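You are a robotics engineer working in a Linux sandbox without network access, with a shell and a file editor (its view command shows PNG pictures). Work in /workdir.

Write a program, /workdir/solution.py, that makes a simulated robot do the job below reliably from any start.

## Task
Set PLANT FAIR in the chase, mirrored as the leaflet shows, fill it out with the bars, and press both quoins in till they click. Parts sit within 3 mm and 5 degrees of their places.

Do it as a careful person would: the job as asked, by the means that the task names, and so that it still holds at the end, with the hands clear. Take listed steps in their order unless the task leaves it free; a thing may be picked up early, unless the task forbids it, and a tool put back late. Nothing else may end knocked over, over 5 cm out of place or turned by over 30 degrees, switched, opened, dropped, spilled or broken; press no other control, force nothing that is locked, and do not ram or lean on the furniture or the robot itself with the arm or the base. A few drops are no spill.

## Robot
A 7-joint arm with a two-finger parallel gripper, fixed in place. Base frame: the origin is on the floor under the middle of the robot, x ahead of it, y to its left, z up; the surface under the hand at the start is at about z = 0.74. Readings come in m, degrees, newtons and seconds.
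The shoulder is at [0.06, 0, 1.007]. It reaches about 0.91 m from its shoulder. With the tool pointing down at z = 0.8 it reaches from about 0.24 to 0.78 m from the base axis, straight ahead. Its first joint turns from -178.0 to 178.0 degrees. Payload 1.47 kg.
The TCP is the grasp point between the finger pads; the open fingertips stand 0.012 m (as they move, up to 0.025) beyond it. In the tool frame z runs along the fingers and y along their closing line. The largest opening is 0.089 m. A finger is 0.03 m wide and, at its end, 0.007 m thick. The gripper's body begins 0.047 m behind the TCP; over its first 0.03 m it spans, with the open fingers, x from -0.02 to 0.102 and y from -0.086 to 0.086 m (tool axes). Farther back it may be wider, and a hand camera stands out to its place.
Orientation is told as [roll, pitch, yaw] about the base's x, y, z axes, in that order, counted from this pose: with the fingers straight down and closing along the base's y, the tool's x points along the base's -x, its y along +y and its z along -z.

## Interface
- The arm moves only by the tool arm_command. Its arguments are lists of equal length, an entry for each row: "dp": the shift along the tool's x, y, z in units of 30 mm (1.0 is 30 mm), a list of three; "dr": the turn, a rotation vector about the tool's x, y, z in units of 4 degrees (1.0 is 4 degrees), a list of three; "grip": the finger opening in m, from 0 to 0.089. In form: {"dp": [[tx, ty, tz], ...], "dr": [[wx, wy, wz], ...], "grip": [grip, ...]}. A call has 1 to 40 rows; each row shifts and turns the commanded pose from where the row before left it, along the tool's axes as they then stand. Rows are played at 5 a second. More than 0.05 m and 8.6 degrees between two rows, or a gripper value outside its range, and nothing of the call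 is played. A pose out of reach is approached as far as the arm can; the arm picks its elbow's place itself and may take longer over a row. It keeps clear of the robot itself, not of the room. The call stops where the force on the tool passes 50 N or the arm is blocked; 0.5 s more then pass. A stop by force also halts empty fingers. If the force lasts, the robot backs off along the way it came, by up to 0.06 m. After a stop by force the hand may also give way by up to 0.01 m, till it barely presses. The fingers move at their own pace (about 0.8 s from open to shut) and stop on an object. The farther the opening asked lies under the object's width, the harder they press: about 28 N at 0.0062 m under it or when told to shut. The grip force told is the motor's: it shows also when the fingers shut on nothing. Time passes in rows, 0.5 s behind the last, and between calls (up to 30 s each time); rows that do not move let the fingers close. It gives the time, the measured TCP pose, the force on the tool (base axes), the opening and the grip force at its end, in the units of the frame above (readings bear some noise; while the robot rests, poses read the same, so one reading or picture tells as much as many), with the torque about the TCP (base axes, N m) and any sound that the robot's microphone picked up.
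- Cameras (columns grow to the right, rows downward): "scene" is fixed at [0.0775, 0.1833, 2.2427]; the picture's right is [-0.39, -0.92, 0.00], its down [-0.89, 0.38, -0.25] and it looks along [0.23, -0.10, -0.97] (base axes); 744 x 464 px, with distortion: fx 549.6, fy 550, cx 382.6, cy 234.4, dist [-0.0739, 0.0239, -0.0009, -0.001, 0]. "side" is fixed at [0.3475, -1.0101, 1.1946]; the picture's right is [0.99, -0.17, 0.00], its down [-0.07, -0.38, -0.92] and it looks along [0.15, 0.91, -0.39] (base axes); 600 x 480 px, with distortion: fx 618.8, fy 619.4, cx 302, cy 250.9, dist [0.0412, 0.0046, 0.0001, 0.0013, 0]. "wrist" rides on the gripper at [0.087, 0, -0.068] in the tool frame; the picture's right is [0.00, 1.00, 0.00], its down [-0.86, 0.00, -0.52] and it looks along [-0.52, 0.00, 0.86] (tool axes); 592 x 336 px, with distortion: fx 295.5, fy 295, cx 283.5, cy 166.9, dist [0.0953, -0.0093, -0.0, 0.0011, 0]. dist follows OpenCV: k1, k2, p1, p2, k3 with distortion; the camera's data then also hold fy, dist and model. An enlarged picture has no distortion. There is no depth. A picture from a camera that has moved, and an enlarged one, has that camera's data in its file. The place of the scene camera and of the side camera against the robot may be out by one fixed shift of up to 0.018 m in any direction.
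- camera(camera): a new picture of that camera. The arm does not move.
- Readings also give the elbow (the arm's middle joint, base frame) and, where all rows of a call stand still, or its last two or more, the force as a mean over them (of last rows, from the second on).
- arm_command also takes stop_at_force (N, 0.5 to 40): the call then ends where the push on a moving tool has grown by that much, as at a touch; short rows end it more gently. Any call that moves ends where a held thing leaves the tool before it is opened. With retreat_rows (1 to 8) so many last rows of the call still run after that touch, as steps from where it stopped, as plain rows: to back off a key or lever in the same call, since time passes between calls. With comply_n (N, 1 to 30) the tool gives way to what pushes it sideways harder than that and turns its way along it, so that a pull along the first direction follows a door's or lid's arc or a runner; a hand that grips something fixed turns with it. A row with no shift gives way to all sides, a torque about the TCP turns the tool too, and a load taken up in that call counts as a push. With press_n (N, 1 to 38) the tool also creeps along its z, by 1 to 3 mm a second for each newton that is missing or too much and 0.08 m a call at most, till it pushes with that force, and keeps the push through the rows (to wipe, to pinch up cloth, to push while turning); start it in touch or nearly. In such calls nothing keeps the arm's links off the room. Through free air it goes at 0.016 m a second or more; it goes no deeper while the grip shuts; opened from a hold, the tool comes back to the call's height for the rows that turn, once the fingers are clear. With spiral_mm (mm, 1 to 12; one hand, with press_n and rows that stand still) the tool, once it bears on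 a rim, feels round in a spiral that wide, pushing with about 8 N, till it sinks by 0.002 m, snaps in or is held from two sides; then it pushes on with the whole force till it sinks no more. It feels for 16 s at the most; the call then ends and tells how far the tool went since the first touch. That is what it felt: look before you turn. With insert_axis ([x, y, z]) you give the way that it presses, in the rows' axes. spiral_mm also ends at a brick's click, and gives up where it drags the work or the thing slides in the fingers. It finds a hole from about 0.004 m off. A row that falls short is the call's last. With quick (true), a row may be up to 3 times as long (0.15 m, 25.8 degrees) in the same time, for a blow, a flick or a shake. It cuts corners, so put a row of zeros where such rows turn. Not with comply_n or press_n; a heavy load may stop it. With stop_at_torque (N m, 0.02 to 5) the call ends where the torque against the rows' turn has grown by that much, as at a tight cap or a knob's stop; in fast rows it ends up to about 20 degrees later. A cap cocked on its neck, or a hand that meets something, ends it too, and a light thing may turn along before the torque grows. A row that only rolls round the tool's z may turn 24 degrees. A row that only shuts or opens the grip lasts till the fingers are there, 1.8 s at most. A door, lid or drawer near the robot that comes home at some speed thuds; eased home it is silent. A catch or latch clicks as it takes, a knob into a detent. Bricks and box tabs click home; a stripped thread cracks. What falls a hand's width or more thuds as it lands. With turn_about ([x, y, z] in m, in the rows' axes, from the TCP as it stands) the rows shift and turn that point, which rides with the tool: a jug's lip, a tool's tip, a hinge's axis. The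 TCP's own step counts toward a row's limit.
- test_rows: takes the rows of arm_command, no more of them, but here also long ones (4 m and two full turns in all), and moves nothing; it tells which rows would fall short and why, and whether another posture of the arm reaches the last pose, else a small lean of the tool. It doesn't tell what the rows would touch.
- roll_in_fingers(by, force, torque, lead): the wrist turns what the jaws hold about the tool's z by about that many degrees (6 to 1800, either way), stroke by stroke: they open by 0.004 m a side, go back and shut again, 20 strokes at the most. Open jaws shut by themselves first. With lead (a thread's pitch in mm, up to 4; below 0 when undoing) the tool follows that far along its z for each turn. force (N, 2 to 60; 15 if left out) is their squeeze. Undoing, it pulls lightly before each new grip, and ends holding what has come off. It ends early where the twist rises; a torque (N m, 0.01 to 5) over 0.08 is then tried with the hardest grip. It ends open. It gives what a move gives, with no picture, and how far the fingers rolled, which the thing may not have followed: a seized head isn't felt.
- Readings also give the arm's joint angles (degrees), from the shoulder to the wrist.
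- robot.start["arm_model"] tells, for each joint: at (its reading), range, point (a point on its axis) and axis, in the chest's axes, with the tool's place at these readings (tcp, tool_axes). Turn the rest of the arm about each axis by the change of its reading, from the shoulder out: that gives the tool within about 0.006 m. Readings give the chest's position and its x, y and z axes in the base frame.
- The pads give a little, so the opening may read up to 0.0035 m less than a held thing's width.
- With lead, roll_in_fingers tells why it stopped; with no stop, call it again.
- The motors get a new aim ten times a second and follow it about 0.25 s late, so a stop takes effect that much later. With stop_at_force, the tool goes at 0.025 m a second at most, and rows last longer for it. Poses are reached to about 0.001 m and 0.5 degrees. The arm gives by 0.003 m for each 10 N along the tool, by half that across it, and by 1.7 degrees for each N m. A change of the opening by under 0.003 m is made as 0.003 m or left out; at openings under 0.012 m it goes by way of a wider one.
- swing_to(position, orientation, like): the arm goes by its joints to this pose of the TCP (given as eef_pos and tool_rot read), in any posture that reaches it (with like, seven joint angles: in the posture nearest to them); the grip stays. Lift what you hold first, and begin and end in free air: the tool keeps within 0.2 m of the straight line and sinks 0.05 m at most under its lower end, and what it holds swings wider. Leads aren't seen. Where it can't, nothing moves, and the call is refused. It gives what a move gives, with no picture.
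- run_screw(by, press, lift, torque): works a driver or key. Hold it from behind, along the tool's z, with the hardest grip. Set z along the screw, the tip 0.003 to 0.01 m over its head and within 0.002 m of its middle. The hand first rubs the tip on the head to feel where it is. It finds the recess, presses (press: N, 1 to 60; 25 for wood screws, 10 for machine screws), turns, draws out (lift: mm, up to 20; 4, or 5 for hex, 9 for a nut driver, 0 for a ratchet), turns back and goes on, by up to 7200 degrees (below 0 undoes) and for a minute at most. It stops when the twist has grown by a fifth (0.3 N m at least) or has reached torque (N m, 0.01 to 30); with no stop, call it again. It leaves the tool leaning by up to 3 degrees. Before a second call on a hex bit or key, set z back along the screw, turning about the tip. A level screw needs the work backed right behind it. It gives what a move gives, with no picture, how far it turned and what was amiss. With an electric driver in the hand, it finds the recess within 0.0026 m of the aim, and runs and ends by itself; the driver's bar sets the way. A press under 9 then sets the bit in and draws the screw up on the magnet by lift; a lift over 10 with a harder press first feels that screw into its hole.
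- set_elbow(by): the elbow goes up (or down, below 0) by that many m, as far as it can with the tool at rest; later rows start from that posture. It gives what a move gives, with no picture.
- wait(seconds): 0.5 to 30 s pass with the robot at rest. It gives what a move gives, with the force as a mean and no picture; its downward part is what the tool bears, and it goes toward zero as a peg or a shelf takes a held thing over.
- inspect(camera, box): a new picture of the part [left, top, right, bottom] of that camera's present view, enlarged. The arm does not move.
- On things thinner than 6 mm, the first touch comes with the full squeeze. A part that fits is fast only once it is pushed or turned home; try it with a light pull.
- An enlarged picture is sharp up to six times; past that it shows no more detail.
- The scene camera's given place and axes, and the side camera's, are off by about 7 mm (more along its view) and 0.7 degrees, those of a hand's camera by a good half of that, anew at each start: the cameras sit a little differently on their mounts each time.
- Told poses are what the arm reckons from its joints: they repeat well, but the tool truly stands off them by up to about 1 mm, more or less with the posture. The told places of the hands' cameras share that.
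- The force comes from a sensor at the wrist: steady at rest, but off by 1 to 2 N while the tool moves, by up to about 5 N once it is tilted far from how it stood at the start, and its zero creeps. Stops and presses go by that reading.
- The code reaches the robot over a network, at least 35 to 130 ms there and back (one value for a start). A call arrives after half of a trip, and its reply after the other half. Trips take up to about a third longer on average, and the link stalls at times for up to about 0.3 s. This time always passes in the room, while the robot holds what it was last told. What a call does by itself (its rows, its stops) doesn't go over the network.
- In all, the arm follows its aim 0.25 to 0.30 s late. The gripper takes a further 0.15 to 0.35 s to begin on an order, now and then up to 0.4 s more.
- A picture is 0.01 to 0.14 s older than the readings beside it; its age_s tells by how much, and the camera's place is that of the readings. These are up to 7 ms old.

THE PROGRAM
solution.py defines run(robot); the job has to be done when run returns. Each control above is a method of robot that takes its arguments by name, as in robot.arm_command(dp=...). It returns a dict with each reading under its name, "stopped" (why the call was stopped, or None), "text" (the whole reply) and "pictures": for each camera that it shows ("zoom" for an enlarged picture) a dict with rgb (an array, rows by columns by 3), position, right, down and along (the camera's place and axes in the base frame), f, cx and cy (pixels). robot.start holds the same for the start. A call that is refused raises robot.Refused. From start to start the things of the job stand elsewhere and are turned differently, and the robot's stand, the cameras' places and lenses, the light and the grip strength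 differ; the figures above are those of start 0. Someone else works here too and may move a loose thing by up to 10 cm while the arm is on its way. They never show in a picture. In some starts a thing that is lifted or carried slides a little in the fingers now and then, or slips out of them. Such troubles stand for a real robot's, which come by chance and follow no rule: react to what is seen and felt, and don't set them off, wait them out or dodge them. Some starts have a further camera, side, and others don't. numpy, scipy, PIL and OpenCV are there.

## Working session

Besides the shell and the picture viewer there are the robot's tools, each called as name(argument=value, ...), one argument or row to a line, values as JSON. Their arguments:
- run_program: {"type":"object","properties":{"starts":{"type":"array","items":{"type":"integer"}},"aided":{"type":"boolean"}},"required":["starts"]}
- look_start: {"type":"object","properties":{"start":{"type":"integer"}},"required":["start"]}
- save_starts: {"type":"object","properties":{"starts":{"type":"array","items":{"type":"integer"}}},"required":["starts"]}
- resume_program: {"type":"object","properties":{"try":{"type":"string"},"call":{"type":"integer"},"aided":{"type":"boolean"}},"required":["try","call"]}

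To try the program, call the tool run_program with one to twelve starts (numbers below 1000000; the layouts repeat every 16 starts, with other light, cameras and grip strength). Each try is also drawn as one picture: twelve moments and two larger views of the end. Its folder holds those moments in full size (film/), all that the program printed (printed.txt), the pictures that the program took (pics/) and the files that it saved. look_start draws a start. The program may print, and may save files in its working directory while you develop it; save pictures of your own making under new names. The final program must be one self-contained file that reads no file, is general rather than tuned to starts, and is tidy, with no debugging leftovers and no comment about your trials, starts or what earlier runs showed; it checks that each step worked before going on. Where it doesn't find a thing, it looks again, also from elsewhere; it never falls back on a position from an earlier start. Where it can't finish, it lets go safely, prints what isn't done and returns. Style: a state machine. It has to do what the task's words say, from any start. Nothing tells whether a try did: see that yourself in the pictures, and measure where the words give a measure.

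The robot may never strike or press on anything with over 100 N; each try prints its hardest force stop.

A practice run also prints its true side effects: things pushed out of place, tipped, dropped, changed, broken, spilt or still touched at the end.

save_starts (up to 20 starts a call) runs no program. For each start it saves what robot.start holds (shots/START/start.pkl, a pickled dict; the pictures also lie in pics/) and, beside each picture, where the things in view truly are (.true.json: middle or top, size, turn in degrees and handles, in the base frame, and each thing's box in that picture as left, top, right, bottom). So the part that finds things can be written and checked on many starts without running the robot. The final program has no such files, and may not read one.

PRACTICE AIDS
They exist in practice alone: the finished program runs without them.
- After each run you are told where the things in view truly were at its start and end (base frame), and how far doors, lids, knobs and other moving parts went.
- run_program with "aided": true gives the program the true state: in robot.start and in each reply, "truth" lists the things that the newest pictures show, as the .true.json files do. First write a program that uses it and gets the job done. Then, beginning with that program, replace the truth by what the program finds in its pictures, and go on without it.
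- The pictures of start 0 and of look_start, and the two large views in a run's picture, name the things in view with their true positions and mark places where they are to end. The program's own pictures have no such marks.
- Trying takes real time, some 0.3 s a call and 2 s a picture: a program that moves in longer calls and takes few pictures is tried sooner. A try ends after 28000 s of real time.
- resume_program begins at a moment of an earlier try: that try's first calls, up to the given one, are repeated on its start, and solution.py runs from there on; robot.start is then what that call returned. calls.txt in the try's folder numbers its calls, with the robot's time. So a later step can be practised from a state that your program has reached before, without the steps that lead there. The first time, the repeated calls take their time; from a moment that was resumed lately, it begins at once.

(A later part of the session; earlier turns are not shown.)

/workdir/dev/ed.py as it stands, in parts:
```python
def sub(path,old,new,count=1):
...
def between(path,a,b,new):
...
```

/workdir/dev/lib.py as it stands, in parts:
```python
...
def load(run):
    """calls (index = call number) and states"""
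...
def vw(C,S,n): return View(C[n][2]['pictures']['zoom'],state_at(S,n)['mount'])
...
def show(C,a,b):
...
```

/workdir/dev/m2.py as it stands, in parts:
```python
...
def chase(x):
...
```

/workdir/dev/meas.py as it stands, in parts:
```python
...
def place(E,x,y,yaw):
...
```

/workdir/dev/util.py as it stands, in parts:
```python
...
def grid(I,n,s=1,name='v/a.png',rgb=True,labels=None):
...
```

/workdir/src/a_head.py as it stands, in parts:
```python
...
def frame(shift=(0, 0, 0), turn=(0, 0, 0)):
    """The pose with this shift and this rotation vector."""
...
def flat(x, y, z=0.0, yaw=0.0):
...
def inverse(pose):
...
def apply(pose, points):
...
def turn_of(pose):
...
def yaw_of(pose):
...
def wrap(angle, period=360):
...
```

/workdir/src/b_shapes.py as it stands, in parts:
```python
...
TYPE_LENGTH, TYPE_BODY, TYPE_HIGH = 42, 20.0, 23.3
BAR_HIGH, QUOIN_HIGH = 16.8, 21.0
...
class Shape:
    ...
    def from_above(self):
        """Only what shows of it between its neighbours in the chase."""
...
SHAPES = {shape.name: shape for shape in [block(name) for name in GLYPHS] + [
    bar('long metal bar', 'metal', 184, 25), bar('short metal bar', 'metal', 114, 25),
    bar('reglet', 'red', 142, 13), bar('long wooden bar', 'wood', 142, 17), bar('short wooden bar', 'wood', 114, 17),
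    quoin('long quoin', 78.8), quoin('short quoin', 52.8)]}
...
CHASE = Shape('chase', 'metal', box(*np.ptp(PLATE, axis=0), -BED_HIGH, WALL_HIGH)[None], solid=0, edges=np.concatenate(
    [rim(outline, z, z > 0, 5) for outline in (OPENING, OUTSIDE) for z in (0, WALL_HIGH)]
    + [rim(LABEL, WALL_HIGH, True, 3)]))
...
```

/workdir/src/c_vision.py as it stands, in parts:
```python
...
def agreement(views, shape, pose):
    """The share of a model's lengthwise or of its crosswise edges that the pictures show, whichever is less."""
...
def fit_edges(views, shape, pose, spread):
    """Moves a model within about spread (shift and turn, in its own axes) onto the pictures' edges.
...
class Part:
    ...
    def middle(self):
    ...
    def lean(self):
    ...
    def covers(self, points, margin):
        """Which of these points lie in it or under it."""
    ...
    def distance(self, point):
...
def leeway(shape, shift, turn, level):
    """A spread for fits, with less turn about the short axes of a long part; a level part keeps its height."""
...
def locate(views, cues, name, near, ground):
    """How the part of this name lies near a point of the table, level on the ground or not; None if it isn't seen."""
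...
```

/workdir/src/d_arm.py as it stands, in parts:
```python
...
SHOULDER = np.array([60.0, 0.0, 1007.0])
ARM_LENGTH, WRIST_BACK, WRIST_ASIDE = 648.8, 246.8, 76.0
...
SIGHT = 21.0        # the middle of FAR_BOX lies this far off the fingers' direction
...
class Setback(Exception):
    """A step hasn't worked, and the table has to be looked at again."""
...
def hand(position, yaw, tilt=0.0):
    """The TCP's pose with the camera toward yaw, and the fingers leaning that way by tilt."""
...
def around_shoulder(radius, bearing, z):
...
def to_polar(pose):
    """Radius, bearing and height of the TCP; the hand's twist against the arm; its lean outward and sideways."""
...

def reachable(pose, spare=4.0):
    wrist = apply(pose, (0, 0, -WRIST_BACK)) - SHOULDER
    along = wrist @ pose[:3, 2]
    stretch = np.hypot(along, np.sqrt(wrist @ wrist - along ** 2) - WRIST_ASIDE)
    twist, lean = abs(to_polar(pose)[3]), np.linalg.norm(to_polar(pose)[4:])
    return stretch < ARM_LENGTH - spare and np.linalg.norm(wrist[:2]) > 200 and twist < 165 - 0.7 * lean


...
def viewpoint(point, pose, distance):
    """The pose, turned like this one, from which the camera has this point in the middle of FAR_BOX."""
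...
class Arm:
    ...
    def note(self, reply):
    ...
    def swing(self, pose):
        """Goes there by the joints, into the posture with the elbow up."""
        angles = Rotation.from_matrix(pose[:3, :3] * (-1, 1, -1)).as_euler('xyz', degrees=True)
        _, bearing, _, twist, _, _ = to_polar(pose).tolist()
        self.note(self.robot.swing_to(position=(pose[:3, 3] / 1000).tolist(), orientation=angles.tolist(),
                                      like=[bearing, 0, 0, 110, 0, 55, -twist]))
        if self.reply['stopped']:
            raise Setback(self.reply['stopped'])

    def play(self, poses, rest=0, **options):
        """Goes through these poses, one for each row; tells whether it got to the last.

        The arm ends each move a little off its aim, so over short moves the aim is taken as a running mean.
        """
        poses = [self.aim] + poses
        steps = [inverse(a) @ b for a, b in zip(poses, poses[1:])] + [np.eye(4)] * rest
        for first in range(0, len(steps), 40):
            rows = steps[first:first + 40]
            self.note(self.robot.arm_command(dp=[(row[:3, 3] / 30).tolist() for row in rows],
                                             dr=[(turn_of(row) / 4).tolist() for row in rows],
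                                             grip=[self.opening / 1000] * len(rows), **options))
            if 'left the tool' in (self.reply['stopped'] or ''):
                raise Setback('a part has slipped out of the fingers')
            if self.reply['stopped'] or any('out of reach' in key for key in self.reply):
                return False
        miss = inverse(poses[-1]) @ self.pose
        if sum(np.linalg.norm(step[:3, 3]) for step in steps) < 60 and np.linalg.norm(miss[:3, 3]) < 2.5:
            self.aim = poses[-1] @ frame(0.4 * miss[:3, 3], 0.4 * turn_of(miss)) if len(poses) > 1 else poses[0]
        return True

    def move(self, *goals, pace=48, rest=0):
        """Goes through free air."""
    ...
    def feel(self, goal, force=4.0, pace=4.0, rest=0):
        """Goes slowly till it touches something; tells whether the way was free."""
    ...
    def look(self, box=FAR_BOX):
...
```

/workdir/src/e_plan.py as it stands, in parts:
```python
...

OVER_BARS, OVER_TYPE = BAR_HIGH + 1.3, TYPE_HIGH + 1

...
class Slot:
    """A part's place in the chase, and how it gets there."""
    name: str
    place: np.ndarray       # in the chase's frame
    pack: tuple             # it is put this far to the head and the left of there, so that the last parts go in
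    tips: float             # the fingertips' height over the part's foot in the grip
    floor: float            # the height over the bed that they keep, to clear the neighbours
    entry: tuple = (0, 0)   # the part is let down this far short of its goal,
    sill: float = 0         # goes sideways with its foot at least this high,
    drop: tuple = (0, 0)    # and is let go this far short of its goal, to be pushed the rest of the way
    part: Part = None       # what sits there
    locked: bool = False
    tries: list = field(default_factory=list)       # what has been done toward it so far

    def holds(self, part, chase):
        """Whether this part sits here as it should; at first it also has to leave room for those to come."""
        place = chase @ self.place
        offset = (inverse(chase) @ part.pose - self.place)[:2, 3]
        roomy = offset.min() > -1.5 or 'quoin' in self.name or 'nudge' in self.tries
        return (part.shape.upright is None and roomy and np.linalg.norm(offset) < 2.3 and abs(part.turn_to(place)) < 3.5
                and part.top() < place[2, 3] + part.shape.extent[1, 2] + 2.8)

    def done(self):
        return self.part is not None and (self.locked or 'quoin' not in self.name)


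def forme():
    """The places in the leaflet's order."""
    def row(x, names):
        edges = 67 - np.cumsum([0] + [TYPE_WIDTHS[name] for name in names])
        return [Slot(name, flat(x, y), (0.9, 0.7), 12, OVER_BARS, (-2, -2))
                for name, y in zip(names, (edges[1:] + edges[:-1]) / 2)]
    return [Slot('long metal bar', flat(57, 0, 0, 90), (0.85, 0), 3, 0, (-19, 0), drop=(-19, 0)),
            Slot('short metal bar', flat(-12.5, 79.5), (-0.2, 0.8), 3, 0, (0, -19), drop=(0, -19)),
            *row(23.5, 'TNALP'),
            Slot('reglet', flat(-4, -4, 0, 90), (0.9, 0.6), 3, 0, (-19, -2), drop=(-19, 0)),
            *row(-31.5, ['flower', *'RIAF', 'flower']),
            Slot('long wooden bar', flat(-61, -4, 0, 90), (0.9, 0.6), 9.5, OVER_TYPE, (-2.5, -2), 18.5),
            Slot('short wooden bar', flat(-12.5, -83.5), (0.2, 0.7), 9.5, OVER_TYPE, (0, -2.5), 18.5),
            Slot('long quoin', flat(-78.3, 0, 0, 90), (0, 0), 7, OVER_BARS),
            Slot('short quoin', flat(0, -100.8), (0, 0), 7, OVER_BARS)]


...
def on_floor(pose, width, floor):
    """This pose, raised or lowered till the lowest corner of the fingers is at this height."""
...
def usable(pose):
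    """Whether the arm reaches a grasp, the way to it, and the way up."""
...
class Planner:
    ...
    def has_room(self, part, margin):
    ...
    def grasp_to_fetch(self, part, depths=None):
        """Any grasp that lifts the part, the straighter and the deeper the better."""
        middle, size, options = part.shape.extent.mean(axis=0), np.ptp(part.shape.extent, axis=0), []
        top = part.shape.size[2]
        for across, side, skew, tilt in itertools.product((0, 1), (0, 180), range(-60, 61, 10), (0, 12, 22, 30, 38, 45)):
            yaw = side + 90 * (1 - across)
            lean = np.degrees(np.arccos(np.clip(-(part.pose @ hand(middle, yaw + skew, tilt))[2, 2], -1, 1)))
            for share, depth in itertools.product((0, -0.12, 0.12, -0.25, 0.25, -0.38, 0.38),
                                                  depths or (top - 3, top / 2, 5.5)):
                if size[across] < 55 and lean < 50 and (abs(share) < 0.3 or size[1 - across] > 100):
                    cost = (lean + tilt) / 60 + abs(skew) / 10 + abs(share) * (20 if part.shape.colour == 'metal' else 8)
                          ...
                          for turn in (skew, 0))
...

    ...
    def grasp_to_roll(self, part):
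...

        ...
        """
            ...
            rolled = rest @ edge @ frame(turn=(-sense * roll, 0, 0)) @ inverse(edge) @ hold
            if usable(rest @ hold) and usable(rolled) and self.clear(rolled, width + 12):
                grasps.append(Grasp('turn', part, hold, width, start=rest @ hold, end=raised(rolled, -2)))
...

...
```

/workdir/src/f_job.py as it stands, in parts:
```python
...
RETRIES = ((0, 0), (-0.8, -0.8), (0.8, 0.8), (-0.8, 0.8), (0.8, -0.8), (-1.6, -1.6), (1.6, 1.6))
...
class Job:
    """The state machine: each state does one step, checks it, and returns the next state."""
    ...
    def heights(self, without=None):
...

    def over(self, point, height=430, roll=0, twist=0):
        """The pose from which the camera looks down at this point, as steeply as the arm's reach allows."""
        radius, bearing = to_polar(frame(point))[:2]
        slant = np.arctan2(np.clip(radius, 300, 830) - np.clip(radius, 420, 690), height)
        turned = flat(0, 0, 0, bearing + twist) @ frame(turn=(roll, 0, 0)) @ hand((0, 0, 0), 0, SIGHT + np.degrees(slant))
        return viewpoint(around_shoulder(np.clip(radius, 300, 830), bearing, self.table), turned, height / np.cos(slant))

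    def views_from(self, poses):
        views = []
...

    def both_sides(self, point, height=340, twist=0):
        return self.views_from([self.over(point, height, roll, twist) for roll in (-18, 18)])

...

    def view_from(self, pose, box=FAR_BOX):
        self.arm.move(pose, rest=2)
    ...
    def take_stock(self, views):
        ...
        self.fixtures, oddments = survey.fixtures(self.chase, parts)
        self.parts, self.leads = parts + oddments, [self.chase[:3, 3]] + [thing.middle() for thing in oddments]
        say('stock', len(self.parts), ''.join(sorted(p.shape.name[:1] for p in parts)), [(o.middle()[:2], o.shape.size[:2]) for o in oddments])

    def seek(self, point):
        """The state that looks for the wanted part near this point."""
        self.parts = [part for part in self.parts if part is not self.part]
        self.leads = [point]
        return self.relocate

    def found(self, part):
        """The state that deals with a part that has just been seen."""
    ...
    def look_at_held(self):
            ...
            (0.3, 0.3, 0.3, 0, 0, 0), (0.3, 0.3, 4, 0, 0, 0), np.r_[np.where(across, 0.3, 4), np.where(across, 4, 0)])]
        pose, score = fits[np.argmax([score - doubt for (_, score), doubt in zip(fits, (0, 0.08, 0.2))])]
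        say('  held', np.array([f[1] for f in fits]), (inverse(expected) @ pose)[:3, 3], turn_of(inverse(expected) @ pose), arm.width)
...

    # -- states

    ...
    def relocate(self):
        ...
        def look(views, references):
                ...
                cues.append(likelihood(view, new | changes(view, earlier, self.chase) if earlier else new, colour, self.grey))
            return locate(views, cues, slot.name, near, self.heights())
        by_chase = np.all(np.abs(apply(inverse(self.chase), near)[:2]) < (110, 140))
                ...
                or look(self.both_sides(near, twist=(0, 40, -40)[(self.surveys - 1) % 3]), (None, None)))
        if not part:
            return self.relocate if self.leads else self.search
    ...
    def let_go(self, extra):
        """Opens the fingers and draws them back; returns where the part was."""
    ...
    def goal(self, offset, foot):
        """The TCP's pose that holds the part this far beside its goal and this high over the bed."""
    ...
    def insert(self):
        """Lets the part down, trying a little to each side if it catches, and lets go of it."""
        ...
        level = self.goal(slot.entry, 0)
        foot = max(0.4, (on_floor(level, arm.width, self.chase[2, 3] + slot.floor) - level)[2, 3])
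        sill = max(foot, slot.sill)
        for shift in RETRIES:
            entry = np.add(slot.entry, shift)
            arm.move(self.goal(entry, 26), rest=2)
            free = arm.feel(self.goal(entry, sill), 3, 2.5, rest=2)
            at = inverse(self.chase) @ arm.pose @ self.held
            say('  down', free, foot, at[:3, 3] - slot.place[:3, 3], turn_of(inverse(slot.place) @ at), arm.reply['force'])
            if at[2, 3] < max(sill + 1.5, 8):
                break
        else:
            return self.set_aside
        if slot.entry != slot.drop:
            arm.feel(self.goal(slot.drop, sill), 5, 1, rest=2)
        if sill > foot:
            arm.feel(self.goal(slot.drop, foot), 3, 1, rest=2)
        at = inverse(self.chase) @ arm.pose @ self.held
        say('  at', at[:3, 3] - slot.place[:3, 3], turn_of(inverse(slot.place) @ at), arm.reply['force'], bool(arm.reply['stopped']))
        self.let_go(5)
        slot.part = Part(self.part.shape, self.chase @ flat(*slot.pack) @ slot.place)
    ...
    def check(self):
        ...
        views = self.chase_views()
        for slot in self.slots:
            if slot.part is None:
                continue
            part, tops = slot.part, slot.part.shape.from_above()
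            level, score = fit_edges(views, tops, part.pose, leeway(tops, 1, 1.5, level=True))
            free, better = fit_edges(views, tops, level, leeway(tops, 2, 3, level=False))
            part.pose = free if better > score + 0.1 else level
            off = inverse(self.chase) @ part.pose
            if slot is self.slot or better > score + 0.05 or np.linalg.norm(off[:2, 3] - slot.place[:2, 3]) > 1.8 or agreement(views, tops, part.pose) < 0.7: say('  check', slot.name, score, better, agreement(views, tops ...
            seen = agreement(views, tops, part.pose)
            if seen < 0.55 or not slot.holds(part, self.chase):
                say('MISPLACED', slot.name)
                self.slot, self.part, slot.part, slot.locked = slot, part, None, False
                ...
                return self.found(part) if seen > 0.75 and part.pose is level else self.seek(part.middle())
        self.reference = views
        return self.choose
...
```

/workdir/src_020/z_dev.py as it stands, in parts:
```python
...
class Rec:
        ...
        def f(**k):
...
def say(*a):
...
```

View /workdir/v/a.png

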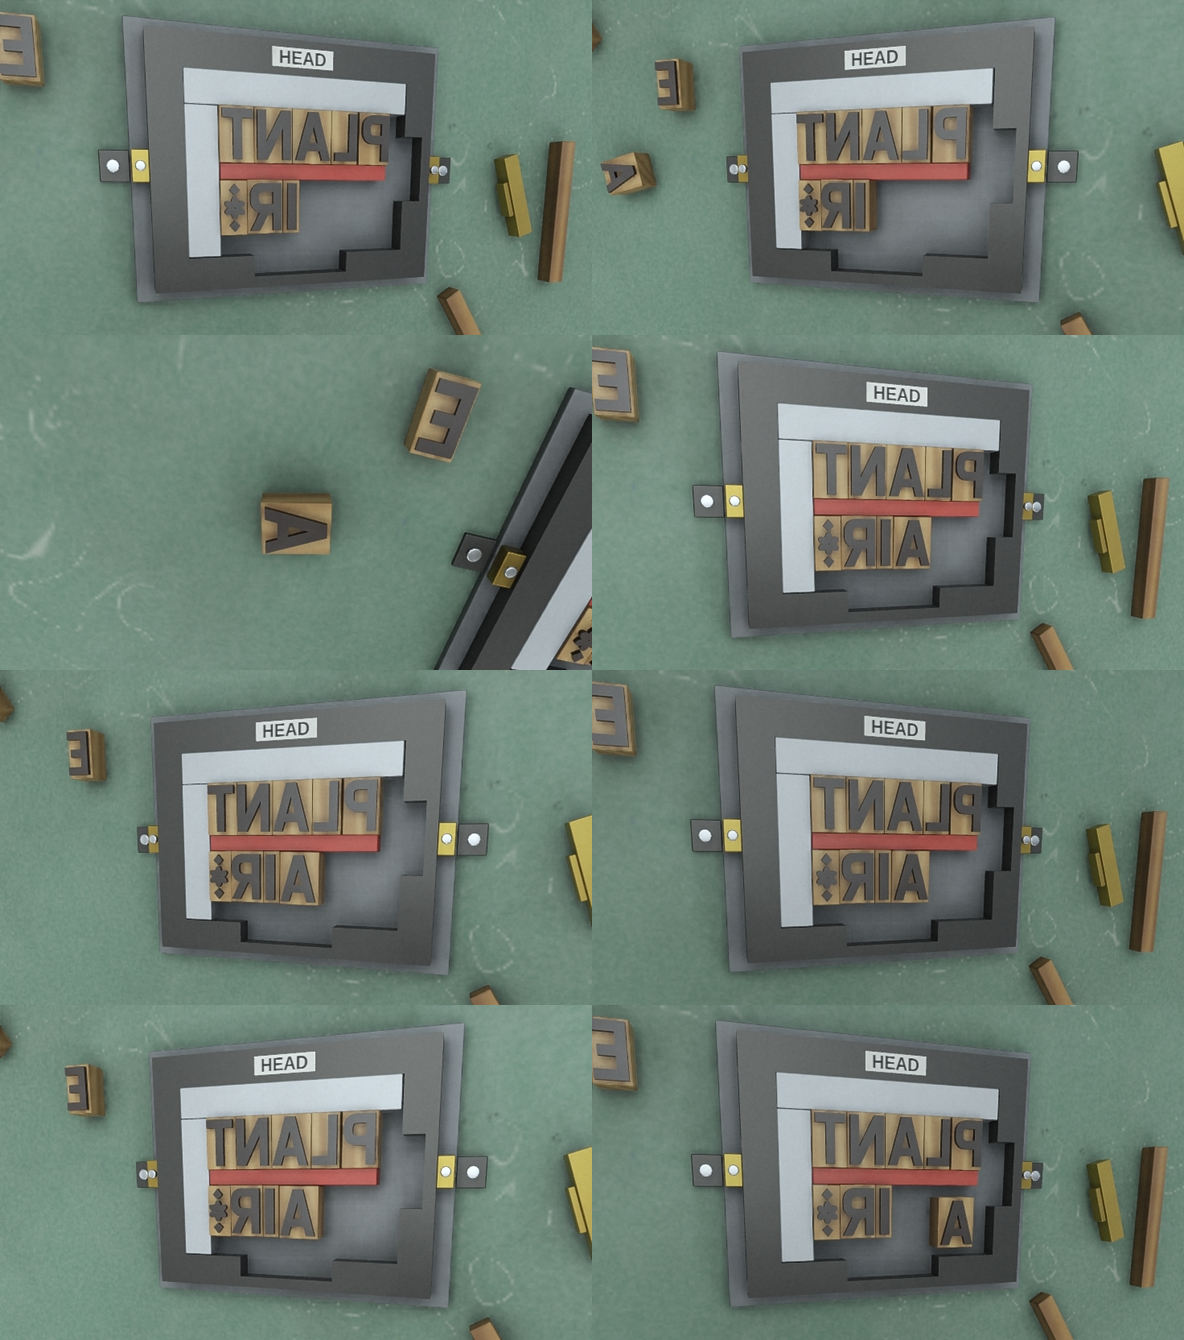

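```bash
cd /workdir && cat > dev/t31.py <<'EOF'
exec(open('/workdir/dev/lib.py').read())
names=[s.name for s in forme()]; places=[s.place for s in forme()]
R=[]
for run in sys.argv[1:]:
    C,S=load(run)
    for k,(name,st) in enumerate(S[:-1]):
        if name!='check' or k%2: continue
        V=[vw(C,S,n) for n in range(st['call']+1,S[k+1][1]['call']+1) if C[n][0]=='inspect']
        if len(V)!=2: continue
        for reg in (0,1):
            if reg:
                for v in V:
                    p,sc=fit_edges([v],CHASE,st['chase'],(0.7,0.7,0.5,0.15,0.15,0.15)); v.pose=st['chase']@inverse(p)@v.pose
            for nm,pl,pose in zip(names,places,st['done']):
                if pose is None: continue
                tops=SHAPES[nm].from_above()
                level,score=fit_edges(V,tops,st['chase']@pl,leeway(tops,1,1.5,True))
                free,better=fit_edges(V,tops,level,leeway(tops,2,3,False))
                off=(inverse(st['chase'])@level-pl)[:2,3]
                R.append((run,st['call'],reg,nm,score,better,agreement(V,tops,level),*off,(inverse(level)@free)[2,3],Part(tops,free).lean()))
pickle.dump(R,open('/tmp/R.pkl','wb'))
for reg in (0,1):
    print('reg',reg)
    for nm in dict.fromkeys(names):
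        A=np.array([r[4:] for r in R if r[2]==reg and r[3]==nm])
        if len(A): print(f'{nm:17}',len(A),'score %.2f min %.2f'%(A[:,0].mean(),A[:,0].min()),'gain %.2f max %.2f'%((A[:,1]-A[:,0]).mean(),(A[:,1]-A[:,0]).max()),'agree min %.2f'%A[:,2].min(),'off',A[:,3:5].mean(0),A[:,3:5].std(0),'dz %.2f'%A[:,5].mean(),'lean %.1f'%A[:,6].mean())
EOF
time python3 dev/t31.py 024_start8 024_start9 024_start10 024_start11
```

```text
reg 0
long metal bar    35 score 0.84 min 0.64 gain 0.05 max 0.14 agree min 0.64 off [ 0.66 -0.09] [0.27 0.51] dz -0.05 lean 1.9
short metal bar   34 score 0.85 min 0.66 gain 0.04 max 0.17 agree min 0.67 off [-0.42  0.46] [0.45 0.38] dz -0.02 lean 1.5
T                 31 score 0.77 min 0.67 gain 0.04 max 0.08 agree min 0.76 off [0.46 0.25] [0.3  0.59] dz 0.03 lean 3.4
N                 28 score 0.76 min 0.69 gain 0.02 max 0.05 agree min 0.82 off [0.5  0.62] [0.28 0.64] dz 0.06 lean 2.1
A                 43 score 0.74 min 0.63 gain 0.06 max 0.13 agree min 0.78 off [0.49 0.32] [0.31 0.73] dz -0.43 lean 5.5
L                 25 score 0.78 min 0.71 gain 0.05 max 0.08 agree min 0.80 off [0.54 0.16] [0.42 0.49] dz 0.98 lean 4.5
P                 23 score 0.73 min 0.60 gain 0.04 max 0.09 agree min 0.74 off [0.58 0.42] [0.28 0.5 ] dz 0.71 lean 2.0
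reglet            21 score 0.80 min 0.65 gain 0.04 max 0.10 agree min 0.76 off [0.47 0.36] [0.61 0.75] dz 0.14 lean 2.1
flower            31 score 0.75 min 0.61 gain 0.05 max 0.15 agree min 0.70 off [0.3  0.35] [0.35 0.58] dz -0.94 lean 3.7
R                 18 score 0.78 min 0.71 gain 0.02 max 0.04 agree min 0.84 off [0.38 0.65] [0.34 0.71] dz -0.38 lean 1.9
I                 18 score 0.75 min 0.66 gain 0.05 max 0.11 agree min 0.78 off [0.27 0.36] [0.37 0.55] dz 0.06 lean 6.2
F                 14 score 0.81 min 0.75 gain 0.02 max 0.04 agree min 0.85 off [0.34 0.39] [0.29 0.39] dz 0.67 lean 2.8
long wooden bar   10 score 0.82 min 0.71 gain 0.07 max 0.14 agree min 0.72 off [0.19 0.38] [0.58 0.89] dz -0.34 lean 4.3
short wooden bar  7 score 0.80 min 0.73 gain 0.05 max 0.09 agree min 0.92 off [-0.53 -0.1 ] [0.12 0.63] dz 0.08 lean 2.3
long quoin        4 score 0.75 min 0.70 gain 0.05 max 0.06 agree min 0.92 off [-1.1  -0.38] [0.11 0.37] dz 0.44 lean 4.7
short quoin       2 score 0.80 min 0.77 gain 0.03 max 0.04 agree min 0.92 off [-0.2  -0.99] [0.21 0.48] dz 1.21 lean 5.3
reg 1
long metal bar    35 score 0.91 min 0.83 gain 0.03 max 0.10 agree min 0.92 off [0.88 0.13] [0.14 0.12] dz 0.00 lean 1.9
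short metal bar   34 score 0.90 min 0.84 gain 0.03 max 0.09 agree min 0.98 off [-0.23  0.85] [0.36 0.1 ] dz -0.25 lean 1.5
T                 31 score 0.79 min 0.71 gain 0.03 max 0.06 agree min 0.86 off [0.64 0.53] [0.21 0.14] dz -0.21 lean 3.6
N                 28 score 0.77 min 0.69 gain 0.02 max 0.04 agree min 0.83 off [0.75 0.89] [0.23 0.1 ] dz -0.19 lean 2.4
A                 43 score 0.77 min 0.67 gain 0.04 max 0.07 agree min 0.72 off [0.67 0.58] [0.25 0.6 ] dz -0.55 lean 5.0
L                 25 score 0.80 min 0.72 gain 0.04 max 0.08 agree min 0.81 off [0.73 0.49] [0.35 0.36] dz 0.43 lean 4.3
P                 23 score 0.75 min 0.63 gain 0.02 max 0.04 agree min 0.81 off [0.77 0.69] [0.21 0.62] dz 0.39 lean 2.0
reglet            21 score 0.81 min 0.71 gain 0.05 max 0.10 agree min 0.92 off [0.53 0.58] [0.62 0.47] dz 0.06 lean 2.5
flower            31 score 0.75 min 0.68 gain 0.05 max 0.09 agree min 0.84 off [0.52 0.67] [0.33 0.31] dz -0.97 lean 3.6
R                 18 score 0.79 min 0.72 gain 0.02 max 0.04 agree min 0.85 off [0.58 0.95] [0.35 0.19] dz -0.40 lean 2.6
I                 18 score 0.78 min 0.67 gain 0.04 max 0.08 agree min 0.80 off [0.47 0.64] [0.35 0.38] dz -0.22 lean 7.9
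F                 14 score 0.81 min 0.73 gain 0.03 max 0.05 agree min 0.82 off [0.56 0.7 ] [0.3  0.32] dz 0.39 lean 2.8
long wooden bar   10 score 0.84 min 0.73 gain 0.05 max 0.07 agree min 0.92 off [0.38 0.56] [0.73 0.78] dz -0.00 lean 3.7
short wooden bar  7 score 0.82 min 0.76 gain 0.04 max 0.07 agree min 0.92 off [-0.5  0.2] [0.16 0.34] dz -0.33 lean 1.6
long quoin        4 score 0.75 min 0.71 gain 0.04 max 0.07 agree min 0.93 off [-0.86  0.24] [0.28 0.27] dz 0.06 lean 5.7
short quoin       2 score 0.76 min 0.70 gain 0.08 max 0.13 agree min 0.81 off [-0.03 -0.7 ] [0.52 0.75] dz 1.01 lean 5.6
real	0m52.025s
user	1m41.251s
sys	0m0.745s
```

```bash
cd /workdir && cat > /tmp/t.py <<'EOF'
exec(open('/workdir/dev/lib.py').read())
class J: table=740
C,S=load('024_start8'); show(C,598,606); print([s['leads'] for n,s in S if s['call']==604])
for r in (300,404,500,600,700,830):
  for tw in (0,40):
    for roll in (-18,18):
        p=Job.over(J,around_shoulder(r,-33,0),340,roll,tw); w=apply(p,(0,0,-WRIST_BACK))-SHOULDER
        print(r,tw,roll,to_polar(p).round(),reachable(p),np.linalg.norm(w[:2]).round(),w[2].round())
EOF
python3 /tmp/t.py; cat dev/kin.py | head -60
```

```text
598 4  1022.3 [ 373.9 -173.5  793.8] [-0.2, 52.0, 116.2] F [0.0, 0.0, -0.1] M [-0.02, -0.03, 0.0] w 0.0888 0.1 
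599 8  1024.5 [ 392.8 -183.6  949.9] [-0.1, -0.3, 116.1] F [0.3, 0.4, -0.3] M [-0.08, 0.03, -0.02] w 0.0888 0.2 
600 0  1026.0 [ 458.9 -155.2  975.7] [-0.1, 0.0, 110.0] F [0.6, -0.1, -0.5] M [0.0, 0.07, -0.02] w 0.0888 0.0 
601 6  1027.7 [ 458.4 -155.7  975.2] [18.9, 17.6, 112.5] F [0.3, 0.1, -0.5] M [-0.08, 0.05, -0.03] w 0.0888 0.1 
602 pic
603 5  1029.6 [ 458.5 -155.8  975.3] [18.9, 17.5, 112.5] F [0.4, 0.2, -0.5] M [-0.09, 0.05, -0.02] w 0.0888 0.1 
604 3  1030.8 [ 464.9 -142.4 1006.5] [18.9, 17.5, 112.5] F [0.4, 0.0, -0.8] M [-0.07, 0.07, -0.04] w 0.0888 0.0 
605 4  1032.2 [ 465.1 -142.3 1006.1] [-0.1, -0.2, 109.5] F [0.2, 0.1, -0.6] M [-0.04, 0.02, -0.01] w 0.0888 0.0 
[[array([ 393.53, -210.86,  747.4 ])]]
300 0 -18 [345. -19. 996. -14.  -3. -18.] True 365.0 224.0
300 0 18 [345. -47. 996.  14.  -3.  18.] True 365.0 224.0
300 40 -18 [286. -15. 996.  23.   8. -16.] True 260.0 224.0
300 40 18 [383. -39. 996.  46. -12.  14.] True 437.0 224.0
404 0 -18 [367. -21. 976.  -9.  15. -21.] True 318.0 192.0
404 0 18 [367. -45. 976.   9.  15.  21.] True 318.0 192.0
404 40 -18 [321. -28. 976.  38.  25.  -4.] True 217.0 192.0
404 40 18 [428. -45. 976.  49.  -2.  25.] True 449.0 192.0
500 0 -18 [450. -23. 973.  -6.  18. -21.] True 384.0 185.0
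500 0 18 [450. -43. 973.   6.  18.  21.] True 384.0 185.0
500 40 -18 [408. -30. 973.  40.  27.  -1.] True 295.0 185.0
500 40 18 [514. -44. 973.  47.   0.  27.] True 525.0 185.0
600 0 -18 [548. -25. 973.  -5.  19. -20.] True 478.0 185.0
600 0 18 [548. -41. 973.   5.  19.  20.] True 478.0 185.0
600 40 -18 [508. -31. 973.  41.  27.  -1.] True 395.0 185.0
600 40 18 [613. -42. 973.  46.   1.  27.] True 619.0 185.0
700 0 -18 [640. -26. 972.  -3.  21. -20.] True 560.0 181.0
700 0 18 [640. -40. 972.   3.  21.  20.] True 560.0 181.0
700 40 -18 [603. -31. 972.  42.  29.   1.] True 484.0 181.0
700 40 18 [706. -41. 972.  44.   3.  29.] False 705.0 181.0
830 0 -18 [677. -27. 960.   1.  42. -19.] True 520.0 123.0
830 0 18 [677. -39. 960.  -1.  42.  19.] True 520.0 123.0
830 40 -18 [666. -37. 960.  51.  42.  20.] True 511.0 123.0
830 40 18 [772. -45. 960.  44.  16.  43.] False 729.0 123.0
import numpy as np, cv2
from scipy.spatial.transform import Rotation as Rot
DOWN=np.diag([-1.,1,-1])
def rot(rpy): return Rot.from_euler('xyz',rpy,degrees=True).as_matrix()@DOWN
def turn(v): return cv2.Rodrigues(np.asarray(v,float))[0]
def turn_of(R): return Rot.from_matrix(R).as_rotvec()
def pose(yaw,tilt=0.,toward=0.):
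    """fingers lean by tilt toward the bearing 'toward'"""
    t=np.radians(toward)
    return turn(np.radians(tilt)*np.array([np.sin(t),-np.cos(t),0]))@rot([0,0,yaw])
class Kin:
    def __init__(s,start):
        m=start['arm_model']; C=np.array(start['chest axes']).T; c=np.array(start['chest position'])
        s.q0=np.radians(m['at']); s.lim=np.radians(m['range'])
        s.pt=np.array(m['point'])+c; s.ax=np.array(m['axis']); s.ax/=np.linalg.norm(s.ax,axis=1)[:,None]
        s.tcp=np.array(m['tcp'])+c; s.R=rot(start['tool_rot'])
    def fk(s,q):
        R=np.eye(3); t=np.zeros(3); P=[];A=[]
        for i in range(7):
            P.append(R@s.pt[i]+t); A.append(R@s.ax[i])
            Ri=turn(s.ax[i]*(q[i]-s.q0[i]))
            t=t+R@(s.pt[i]-Ri@s.pt[i]); R=R@Ri
        return R@s.tcp+t,R@s.R,np.array(P),np.array(A)
    def ik(s,p,R,q,it=60):
        q=np.array(q,float)
        for _ in range(it):
            pp,RR,P,A=s.fk(q)
            e=np.r_[p-pp,0.3*turn_of(R@RR.T)]
            J=np.vstack([np.cross(A,pp-P).T,0.3*A.T])
            Ji=J.T@np.linalg.inv(J@J.T+1e-4*np.eye(6))
            dq=Ji@e+(np.eye(7)-Ji@J)@(np.array([0,0,-q[2],0,0,0,0])*0.5)
            dq*=min(1,0.4/np.abs(dq).max())
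            q=np.clip(q+dq,s.lim[:,0],s.lim[:,1])
            if np.abs(dq).max()<1e-4: break
        return q,np.linalg.norm(e)
```

```bash
cd /workdir && grep -h -A7 "wooden bar set" runs/024_start{9,10}/trace.txt runs/018_start1*/trace.txt | grep "held\|down\|  at" | cut -c1-110; cat > /tmp/t.py <<'EOF'
exec(open('/workdir/dev/lib.py').read())
C,S=load('024_start8')
ns=[n for n in range(542,575) if C[n][0]=='inspect']; print(ns); show(C,543,556)
grid([vw(C,S,n).rgb.astype('uint8') for n in ns][:4],2,1.3)
EOF
python3 /tmp/t.py
```

```text
  held [0.72 0.71 0.73] [-0.08  0.26  0.24] [-0.  0.  0.] 16.8
  down True 15.28 [-2.24 -1.14 18.55] [0.2  0.1  0.29] [0.2, -0.3, 0.4]
  at [ 0.71  0.72 15.55] [ 0.1  -0.   -0.01] [0.2, -0.8, 0.7] False
  held [0.73 0.73 0.8 ] [ 0.17 -0.07  0.7 ] [-0.  0.  0.] 17.2
  down True 15.38 [ 0.3  -1.7  18.31] [ 0.    0.2  -0.21] [0.1, -0.3, 0.5]
  at [ 0.1   0.76 15.2 ] [ 0.1  -0.3   0.29] [0.1, -0.5, 0.5] False
  held [0.71 0.71 0.71] [ 0.08 -0.04  0.47] [ 0.  0. -0.] 16.7
  down True 15.82 [-1.19 -1.27 19.07] [-0.   -0.   -0.04] [0.6, -0.1, -1.1]
  at [ 0.8   0.52 16.57] [ 0.2  -0.   -0.14] [-1.9, 0.4, -0.2] False
  held [0.72 0.76 0.76] [0.35 0.09 1.03] [-0. -0.  0.] 16.7
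  down True 15.44 [ 0.21 -1.36 18.93] [-0.   -0.   -0.04] [0.6, 0.0, -0.9]
  at [ 0.22  1.34 15.63] [-0.   -0.   -0.04] [0.8, -0.4, -0.7] False
  held 0.72 0.81 0.91 [ 0.22 -0.18 -1.75] [ 0. -1. -0.] 16.7
  held 0.72 0.81 0.91 [ 0.17 -0.17 -1.96] [ 0.   -0.99  0.  ] 16.7
  down True 14.97 [-2.4  -1.94 18.4 ] [-0.3 -0.1  0.1] [-0.4, 0.0, -0.7]
  held 0.76 0.77 0.86 [ 0.24  0.11 -0.76] [ 0.   -0.32  0.  ] 16.7
  held 0.76 0.78 0.88 [ 0.25  0.1  -0.68] [ 0.   -0.27  0.  ] 16.7
  down True 15.13 [ 0.57 -2.4  18.3 ] [-0.3  -0.1   0.39] [-0.4, -0.1, -0.5]
   !! stopped in row 7: the held thing left the tool; the commanded pose is now the measured one
SETBACK stopped in row 7: the held thing left the tool; the commanded pose is now the measured one
  held 0.67 0.7 0.9 [ 0.05 -0.08 -0.17] [-0.   -0.56  0.  ] 16.8
  held 0.67 0.69 0.9 [ 0.09 -0.1  -0.43] [-0.   -0.66 -0.  ] 16.8
  down True 14.47 [-2.58 -1.93 18.4 ] [0.1  0.1  0.24] [0.2, -0.1, 0.3]
  held 0.73 0.74 0.95 [0.54 0.05 0.56] [-0.    0.09 -0.  ] 16.8
  held 0.73 0.73 0.95 [0.54 0.04 0.47] [0.   0.02 0.  ] 16.8
  down True 14.81 [ 0.17 -2.22 18.7 ] [0.1  0.3  0.04] [0.2, -0.2, 0.5]
   !! stopped in row 4: the held thing left the tool; the commanded pose is now the measured one
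SETBACK stopped in row 4: the held thing left the tool; the commanded pose is now the measured one
  held 0.75 0.82 0.89 [-0.11 -0.17 -2.65] [ 0.   -1.16 -0.  ] 16.9
  held 0.75 0.83 0.89 [-0.08 -0.16 -2.45] [ 0.   -1.17 -0.  ] 16.9
  down True 14.98 [-2.21 -2.14 18.3 ] [-0.4  -0.1   0.24] [0.4, 0.2, -0.3]
  held 0.76 0.78 0.92 [-0.08 -0.27 -0.64] [0.   0.09 0.  ] 16.9
  held 0.76 0.78 0.92 [ 0.   -0.28 -0.6 ] [ 0.   -0.04  0.  ] 16.9
  down True 15.38 [ 0.04 -2.33 18.5 ] [-0.2  -0.1   0.14] [0.3, 0.4, -0.2]
[542, 546, 549, 559, 561, 565, 567]
543 7  930.3 [424.5 -98.6 806.3] [0.2, -0.1, 143.9] F [0.8, 0.2, -0.1] M [-0.05, 0.1, -0.01] w 0.0284 0.2 
544 11 4.0 933.0 [423.9 -98.3 773.9] [0.2, -0.1, 143.9] F [0.8, 0.3, -0.3] M [-0.07, 0.1, -0.01] w 0.0284 0.2 
545 5  935.2 [423.9 -98.3 773.9] [0.2, 0.0, 143.9] F [0.8, 0.2, -0.3] M [-0.05, 0.11, 0.0] w 0.0168 27.8 
546 pic
547 4  936.7 [423.2 -98.2 815.5] [0.2, -0.1, 143.9] F [1.3, 0.4, -0.7] M [-0.07, 0.17, -0.01] w 0.0168 28.3 
548 12  939.7 [ 591.7 -145.7  816.3] [0.2, 0.2, -180.0] F [1.1, 0.3, -0.9] M [-0.06, 0.14, -0.01] w 0.0168 28.3 
549 pic
550 3  941.0 [ 591.  -145.6  806.8] [0.2, 0.2, -180.0] F [0.7, 0.0, -0.5] M [-0.02, 0.08, 0.0] w 0.0168 28.0 
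551 5 3 942.6 [ 591.4 -145.6  799.6] [0.2, 0.2, -180.0] F [0.6, 0.1, -0.7] M [-0.04, 0.07, -0.01] w 0.0168 27.2 
552 5 5 944.1 [ 591.1 -142.8  799.5] [0.0, -0.3, -180.0] F [0.8, 0.2, -0.4] M [-0.07, 0.1, -0.02] w 0.0168 28.1 
553 5 3 945.7 [ 591.4 -142.7  798.7] [-0.1, -0.2, -180.0] F [0.4, 0.2, 2.0] M [-0.03, 0.04, -0.01] w 0.0168 27.5 
554 5  947.5 [ 591.4 -142.9  797.7] [0.0, -0.2, 180.0] F [1.0, -0.8, 0.2] M [-0.11, 0.11, -0.02] w 0.0224 0.2 
555 3  948.7 [ 591.5 -142.3  829.3] [0.0, -0.2, -180.0] F [0.7, 0.2, -0.3] M [-0.06, 0.09, -0.01] w 0.022 0.1 
```

View /workdir/v/a.png

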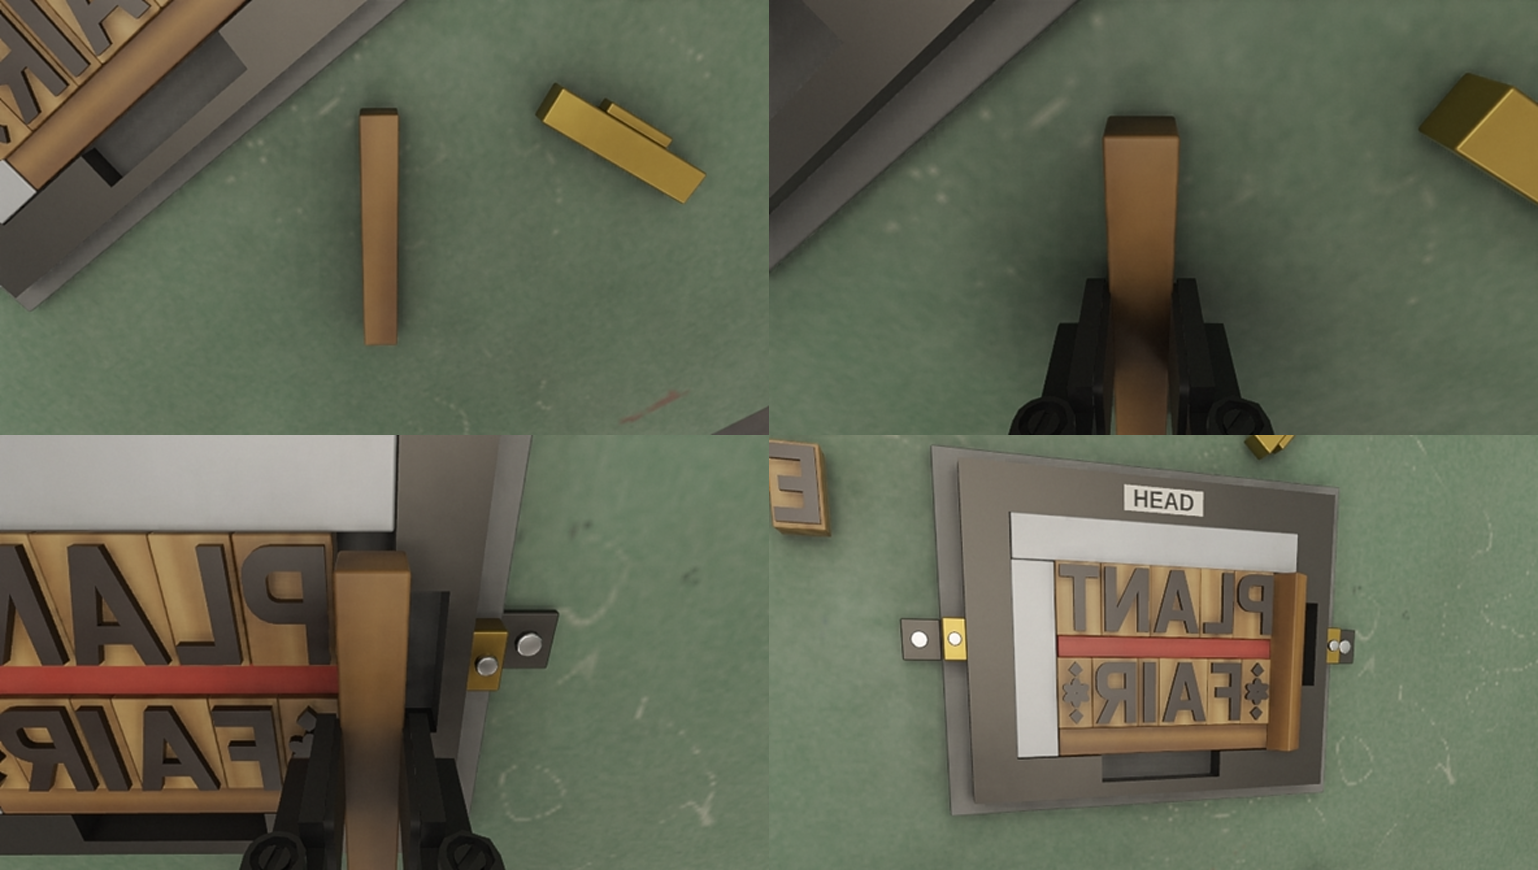

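```bash
cd /workdir && cat > /tmp/e3.py <<'EOF'
import sys; sys.path.insert(0,'/workdir/dev')
from ed import *
# arm
sub('d_arm.py','def reachable(pose, spare=4.0):','def reachable(pose, spare=4.0, inner=240):')
sub('d_arm.py','np.linalg.norm(wrist[:2]) > 200','np.linalg.norm(wrist[:2]) > inner')
between('d_arm.py',"        self.note(self.robot.swing_to(","    def play(self",'''        try:
            self.note(self.robot.swing_to(position=(pose[:3, 3] / 1000).tolist(), orientation=angles.tolist(),
                                          like=[bearing, 0, 0, 110, 0, 55, -twist]))
        except self.robot.Refused:
            say('  REFUSED', to_polar(pose))
            self.move(pose, rest=2)
        if self.reply['stopped']:
            raise Setback(self.reply['stopped'])

''')
# plan
sub('e_plan.py','if usable(rest @ hold) and usable(rolled) and','if usable(rest @ hold) and reachable(rolled, 15, inner=215) and')
sub('e_plan.py',"OVER_BARS, OVER_TYPE = BAR_HIGH + 1.3, TYPE_HIGH + 1","OVER_BARS, ON_TYPE = BAR_HIGH + 1.3, TYPE_HIGH - 0.3")
between('e_plan.py',"    entry: tuple = (0, 0)","    part: Part = None","""    entry: tuple = (0, 0)   # the part is let down this far short of its goal,
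    sweep: tuple = (0, 0)   # after coming from this much farther off, over the bars, to square up the type,
    drop: tuple = (0, 0)    # and is let go this far short of its goal, to be pushed the rest of the way
""")
sub('e_plan.py',"(0.9, 0.6), 9.5, OVER_TYPE, (-2.5, -2), 18.5)","(0.6, 0.7), 9.5, ON_TYPE, (0, -2), (-2.5, 0))")
sub('e_plan.py',"(0.2, 0.7), 9.5, OVER_TYPE, (0, -2.5), 18.5)","(0.2, 0.1), 9.5, ON_TYPE, (0, 0), (0, -2.5))")
sub('e_plan.py',"""        top = part.shape.size[2]
        for across, side, skew, tilt in itertools.product((0, 1), (0, 180), range(-60, 61, 10), (0, 12, 22, 30, 38, 45)):""",
"""        top, skews = part.shape.size[2], range(-60, 61, 10) if self.has_room(part, 0) else (0,)
        for across, side, skew, tilt in itertools.product((0, 1), (0, 180), skews, (0, 12, 22, 30, 38, 45)):""")
sub('e_plan.py',"""    def done(self):
""","""    def seen_in(self, views, chase):
        \"\"\"Follows its part in these views of the chase; tells whether they show it there, level on the bed.\"\"\"
        tops = self.part.shape.from_above()
        for shift, turn in ((1, 1.5), (3, 5)):
            pose, score = fit_edges(views, tops, self.part.pose, leeway(tops, shift, turn, level=True))
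            tilted = fit_edges(views, tops, pose, leeway(tops, 2, 3, level=False))[1]
            off = inverse(chase) @ pose
            if shift > 1 or tilted > score + 0.1 or np.linalg.norm(off[:2, 3] - self.place[:2, 3]) > 1.8 or agreement(views, tops, pose) < 0.75: say('  check', self.name, score, tilted, agreement(views, tops, pose), off[:2, 3] - self.place[:2, 3], wrap(yaw_of(off) - yaw_of(self.place), 180))
            if agreement(views, tops, pose) > 0.68 and score > tilted - 0.16:
                self.part.pose = pose
                return True
        return False

    def done(self):
""")
# job
between('f_job.py',"    def over(self, point","    def views_from(",'''    def over(self, point, height=430, roll=0, twist=0):
        """The pose from which the camera looks down at this point, as steeply as the arm's reach allows."""
        radius, bearing = to_polar(frame(point))[:2]
        slant = np.arctan2(np.clip(radius, 300, 830) - np.clip(radius, 420, 690), height)
        turned = flat(0, 0, 0, bearing + twist) @ frame(turn=(roll, 0, 0)) @ hand((0, 0, 0), 0, SIGHT + np.degrees(slant))
        return viewpoint(around_shoulder(np.clip(radius, 300, 830), bearing, self.table), turned, height / np.cos(slant))

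''')
between('f_job.py',"    def both_sides(self","    def view_from(",'''    def both_sides(self, point, height, roll=18, twist=0):
        return self.views_from([self.over(point, height, side * roll, twist) for side in (-1, 1)])

    def chase_views(self, height=430):
        """Two views of the chase, each placed by how it shows the frame."""
        views = self.both_sides(apply(self.chase, (-15, 0, 0)), height, twist=yaw_of(self.chase) - to_polar(self.chase)[1])
        for view in views:
            seen = fit_edges([view], CHASE, self.chase, (0.7, 0.7, 0.5, 0.15, 0.15, 0.15))[0]
            view.pose = self.chase @ inverse(seen) @ view.pose
        return views

''')
sub('f_job.py',"""        self.parts, self.leads = parts + oddments, [self.chase[:3, 3]] + [thing.middle() for thing in oddments]
""","""        self.parts = parts + oddments
        self.leads = [self.chase[:3, 3]] + [thing.middle() for thing in oddments if 280 < thing.distance(SHOULDER) < 900]
""")
sub('f_job.py',"        self.leads = [point]\n","        self.part, self.leads = None, [point]\n")
between('f_job.py',"        pose, score = fits[np.argmax","    # -- states",'''        best = np.argmax([score - doubt for (_, score), doubt in zip(fits, (0, 0.08, 0.2))])
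        pose, score = fits[best]
        say('  held', np.array([f[1] for f in fits]), best, (inverse(expected) @ pose)[:3, 3], turn_of(inverse(expected) @ pose), arm.width)
        if best:
            self.held = inverse(arm.pose) @ pose
        return score > 0.45

''')
between('f_job.py',"            return locate(views, cues","        if not part:",'''            part = locate(views, cues, slot.name, near, self.heights())
            taken = part and any(other.part.covers(part.middle()[None], -3)[0] for other in self.slots if other.part)
            return None if taken else part
        by_chase = np.all(np.abs(apply(inverse(self.chase), near)[:2]) < (110, 140))
        part = (by_chase and look(self.chase_views(), self.reference)
                or look(self.both_sides(near, 340, (18, 25, 12)[(self.surveys - 1) % 3]), (None, None)))
''')
between('f_job.py',"        foot = max(0.4, (on_floor(level","        self.let_go(5)",'''        foot = max(0.4, (on_floor(level, arm.width, self.chase[2, 3] + slot.floor) - level)[2, 3])
        for shift in RETRIES:
            entry = np.add(slot.entry, shift)
            arm.move(self.goal(entry + slot.sweep, 26), rest=2)
            if any(slot.sweep) and arm.feel(self.goal(entry + slot.sweep, BAR_HIGH + 1.7), 3, 2.5, rest=2):
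                arm.feel(self.goal(entry, BAR_HIGH + 1.7), 5, 1, rest=2)
            free = arm.feel(self.goal(entry, foot), 2.5, 1 if any(slot.sweep) else 2.5, rest=2)
            at = inverse(self.chase) @ arm.pose @ self.held
            say('  down', free, foot, at[:3, 3] - slot.place[:3, 3], turn_of(inverse(slot.place) @ at), arm.reply['force'])
            if at[2, 3] < max(foot + 1.7, 8):
                break
        else:
            return self.set_aside
        if slot.entry != slot.drop:
            arm.feel(self.goal(slot.drop, max(foot, at[2, 3])), 5, 1, rest=2)
        at = inverse(self.chase) @ arm.pose @ self.held
        say('  at', at[:3, 3] - slot.place[:3, 3], turn_of(inverse(slot.place) @ at), arm.reply['force'], bool(arm.reply['stopped']))
''')
between('f_job.py',"        for slot in self.slots:\n            if slot.part is None:","        self.reference = views",'''        for slot in self.slots:
            if slot.part is None:
                continue
            seen = slot.seen_in(views, self.chase) or slot.seen_in(self.chase_views(330), self.chase)
            if not (seen and slot.holds(slot.part, self.chase)):
                say('MISPLACED', slot.name, seen)
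                self.slot, part, slot.part, slot.locked = slot, slot.part, None, False
                slot.tries.append('check')
                if len(slot.tries) >= 24:
                    return self.finish
                return self.found(part) if seen else self.seek(part.middle())
''')
EOF
python3 /tmp/e3.py && ./build.sh
cat src/e_plan.py | sed -n 1,70p | grep -n "Slot(" 
```

```text
1661 solution.py
50:        return [Slot(name, flat(x, y), (0.9, 0.7), 12, OVER_BARS, (-2, -2))
52:    return [Slot('long metal bar', flat(57, 0, 0, 90), (0.85, 0), 3, 0, (-19, 0), drop=(-19, 0)),
53:            Slot('short metal bar', flat(-12.5, 79.5), (-0.2, 0.8), 3, 0, (0, -19), drop=(0, -19)),
55:            Slot('reglet', flat(-4, -4, 0, 90), (0.9, 0.6), 3, 0, (-19, -2), drop=(-19, 0)),
57:            Slot('long wooden bar', flat(-61, -4, 0, 90), (0.6, 0.7), 9.5, ON_TYPE, (0, -2), (-2.5, 0)),
58:            Slot('short wooden bar', flat(-12.5, -83.5), (0.2, 0.1), 9.5, ON_TYPE, (0, 0), (0, -2.5)),
59:            Slot('long quoin', flat(-78.3, 0, 0, 90), (0, 0), 7, OVER_BARS),
60:            Slot('short quoin', flat(0, -100.8), (0, 0), 7, OVER_BARS)]
```

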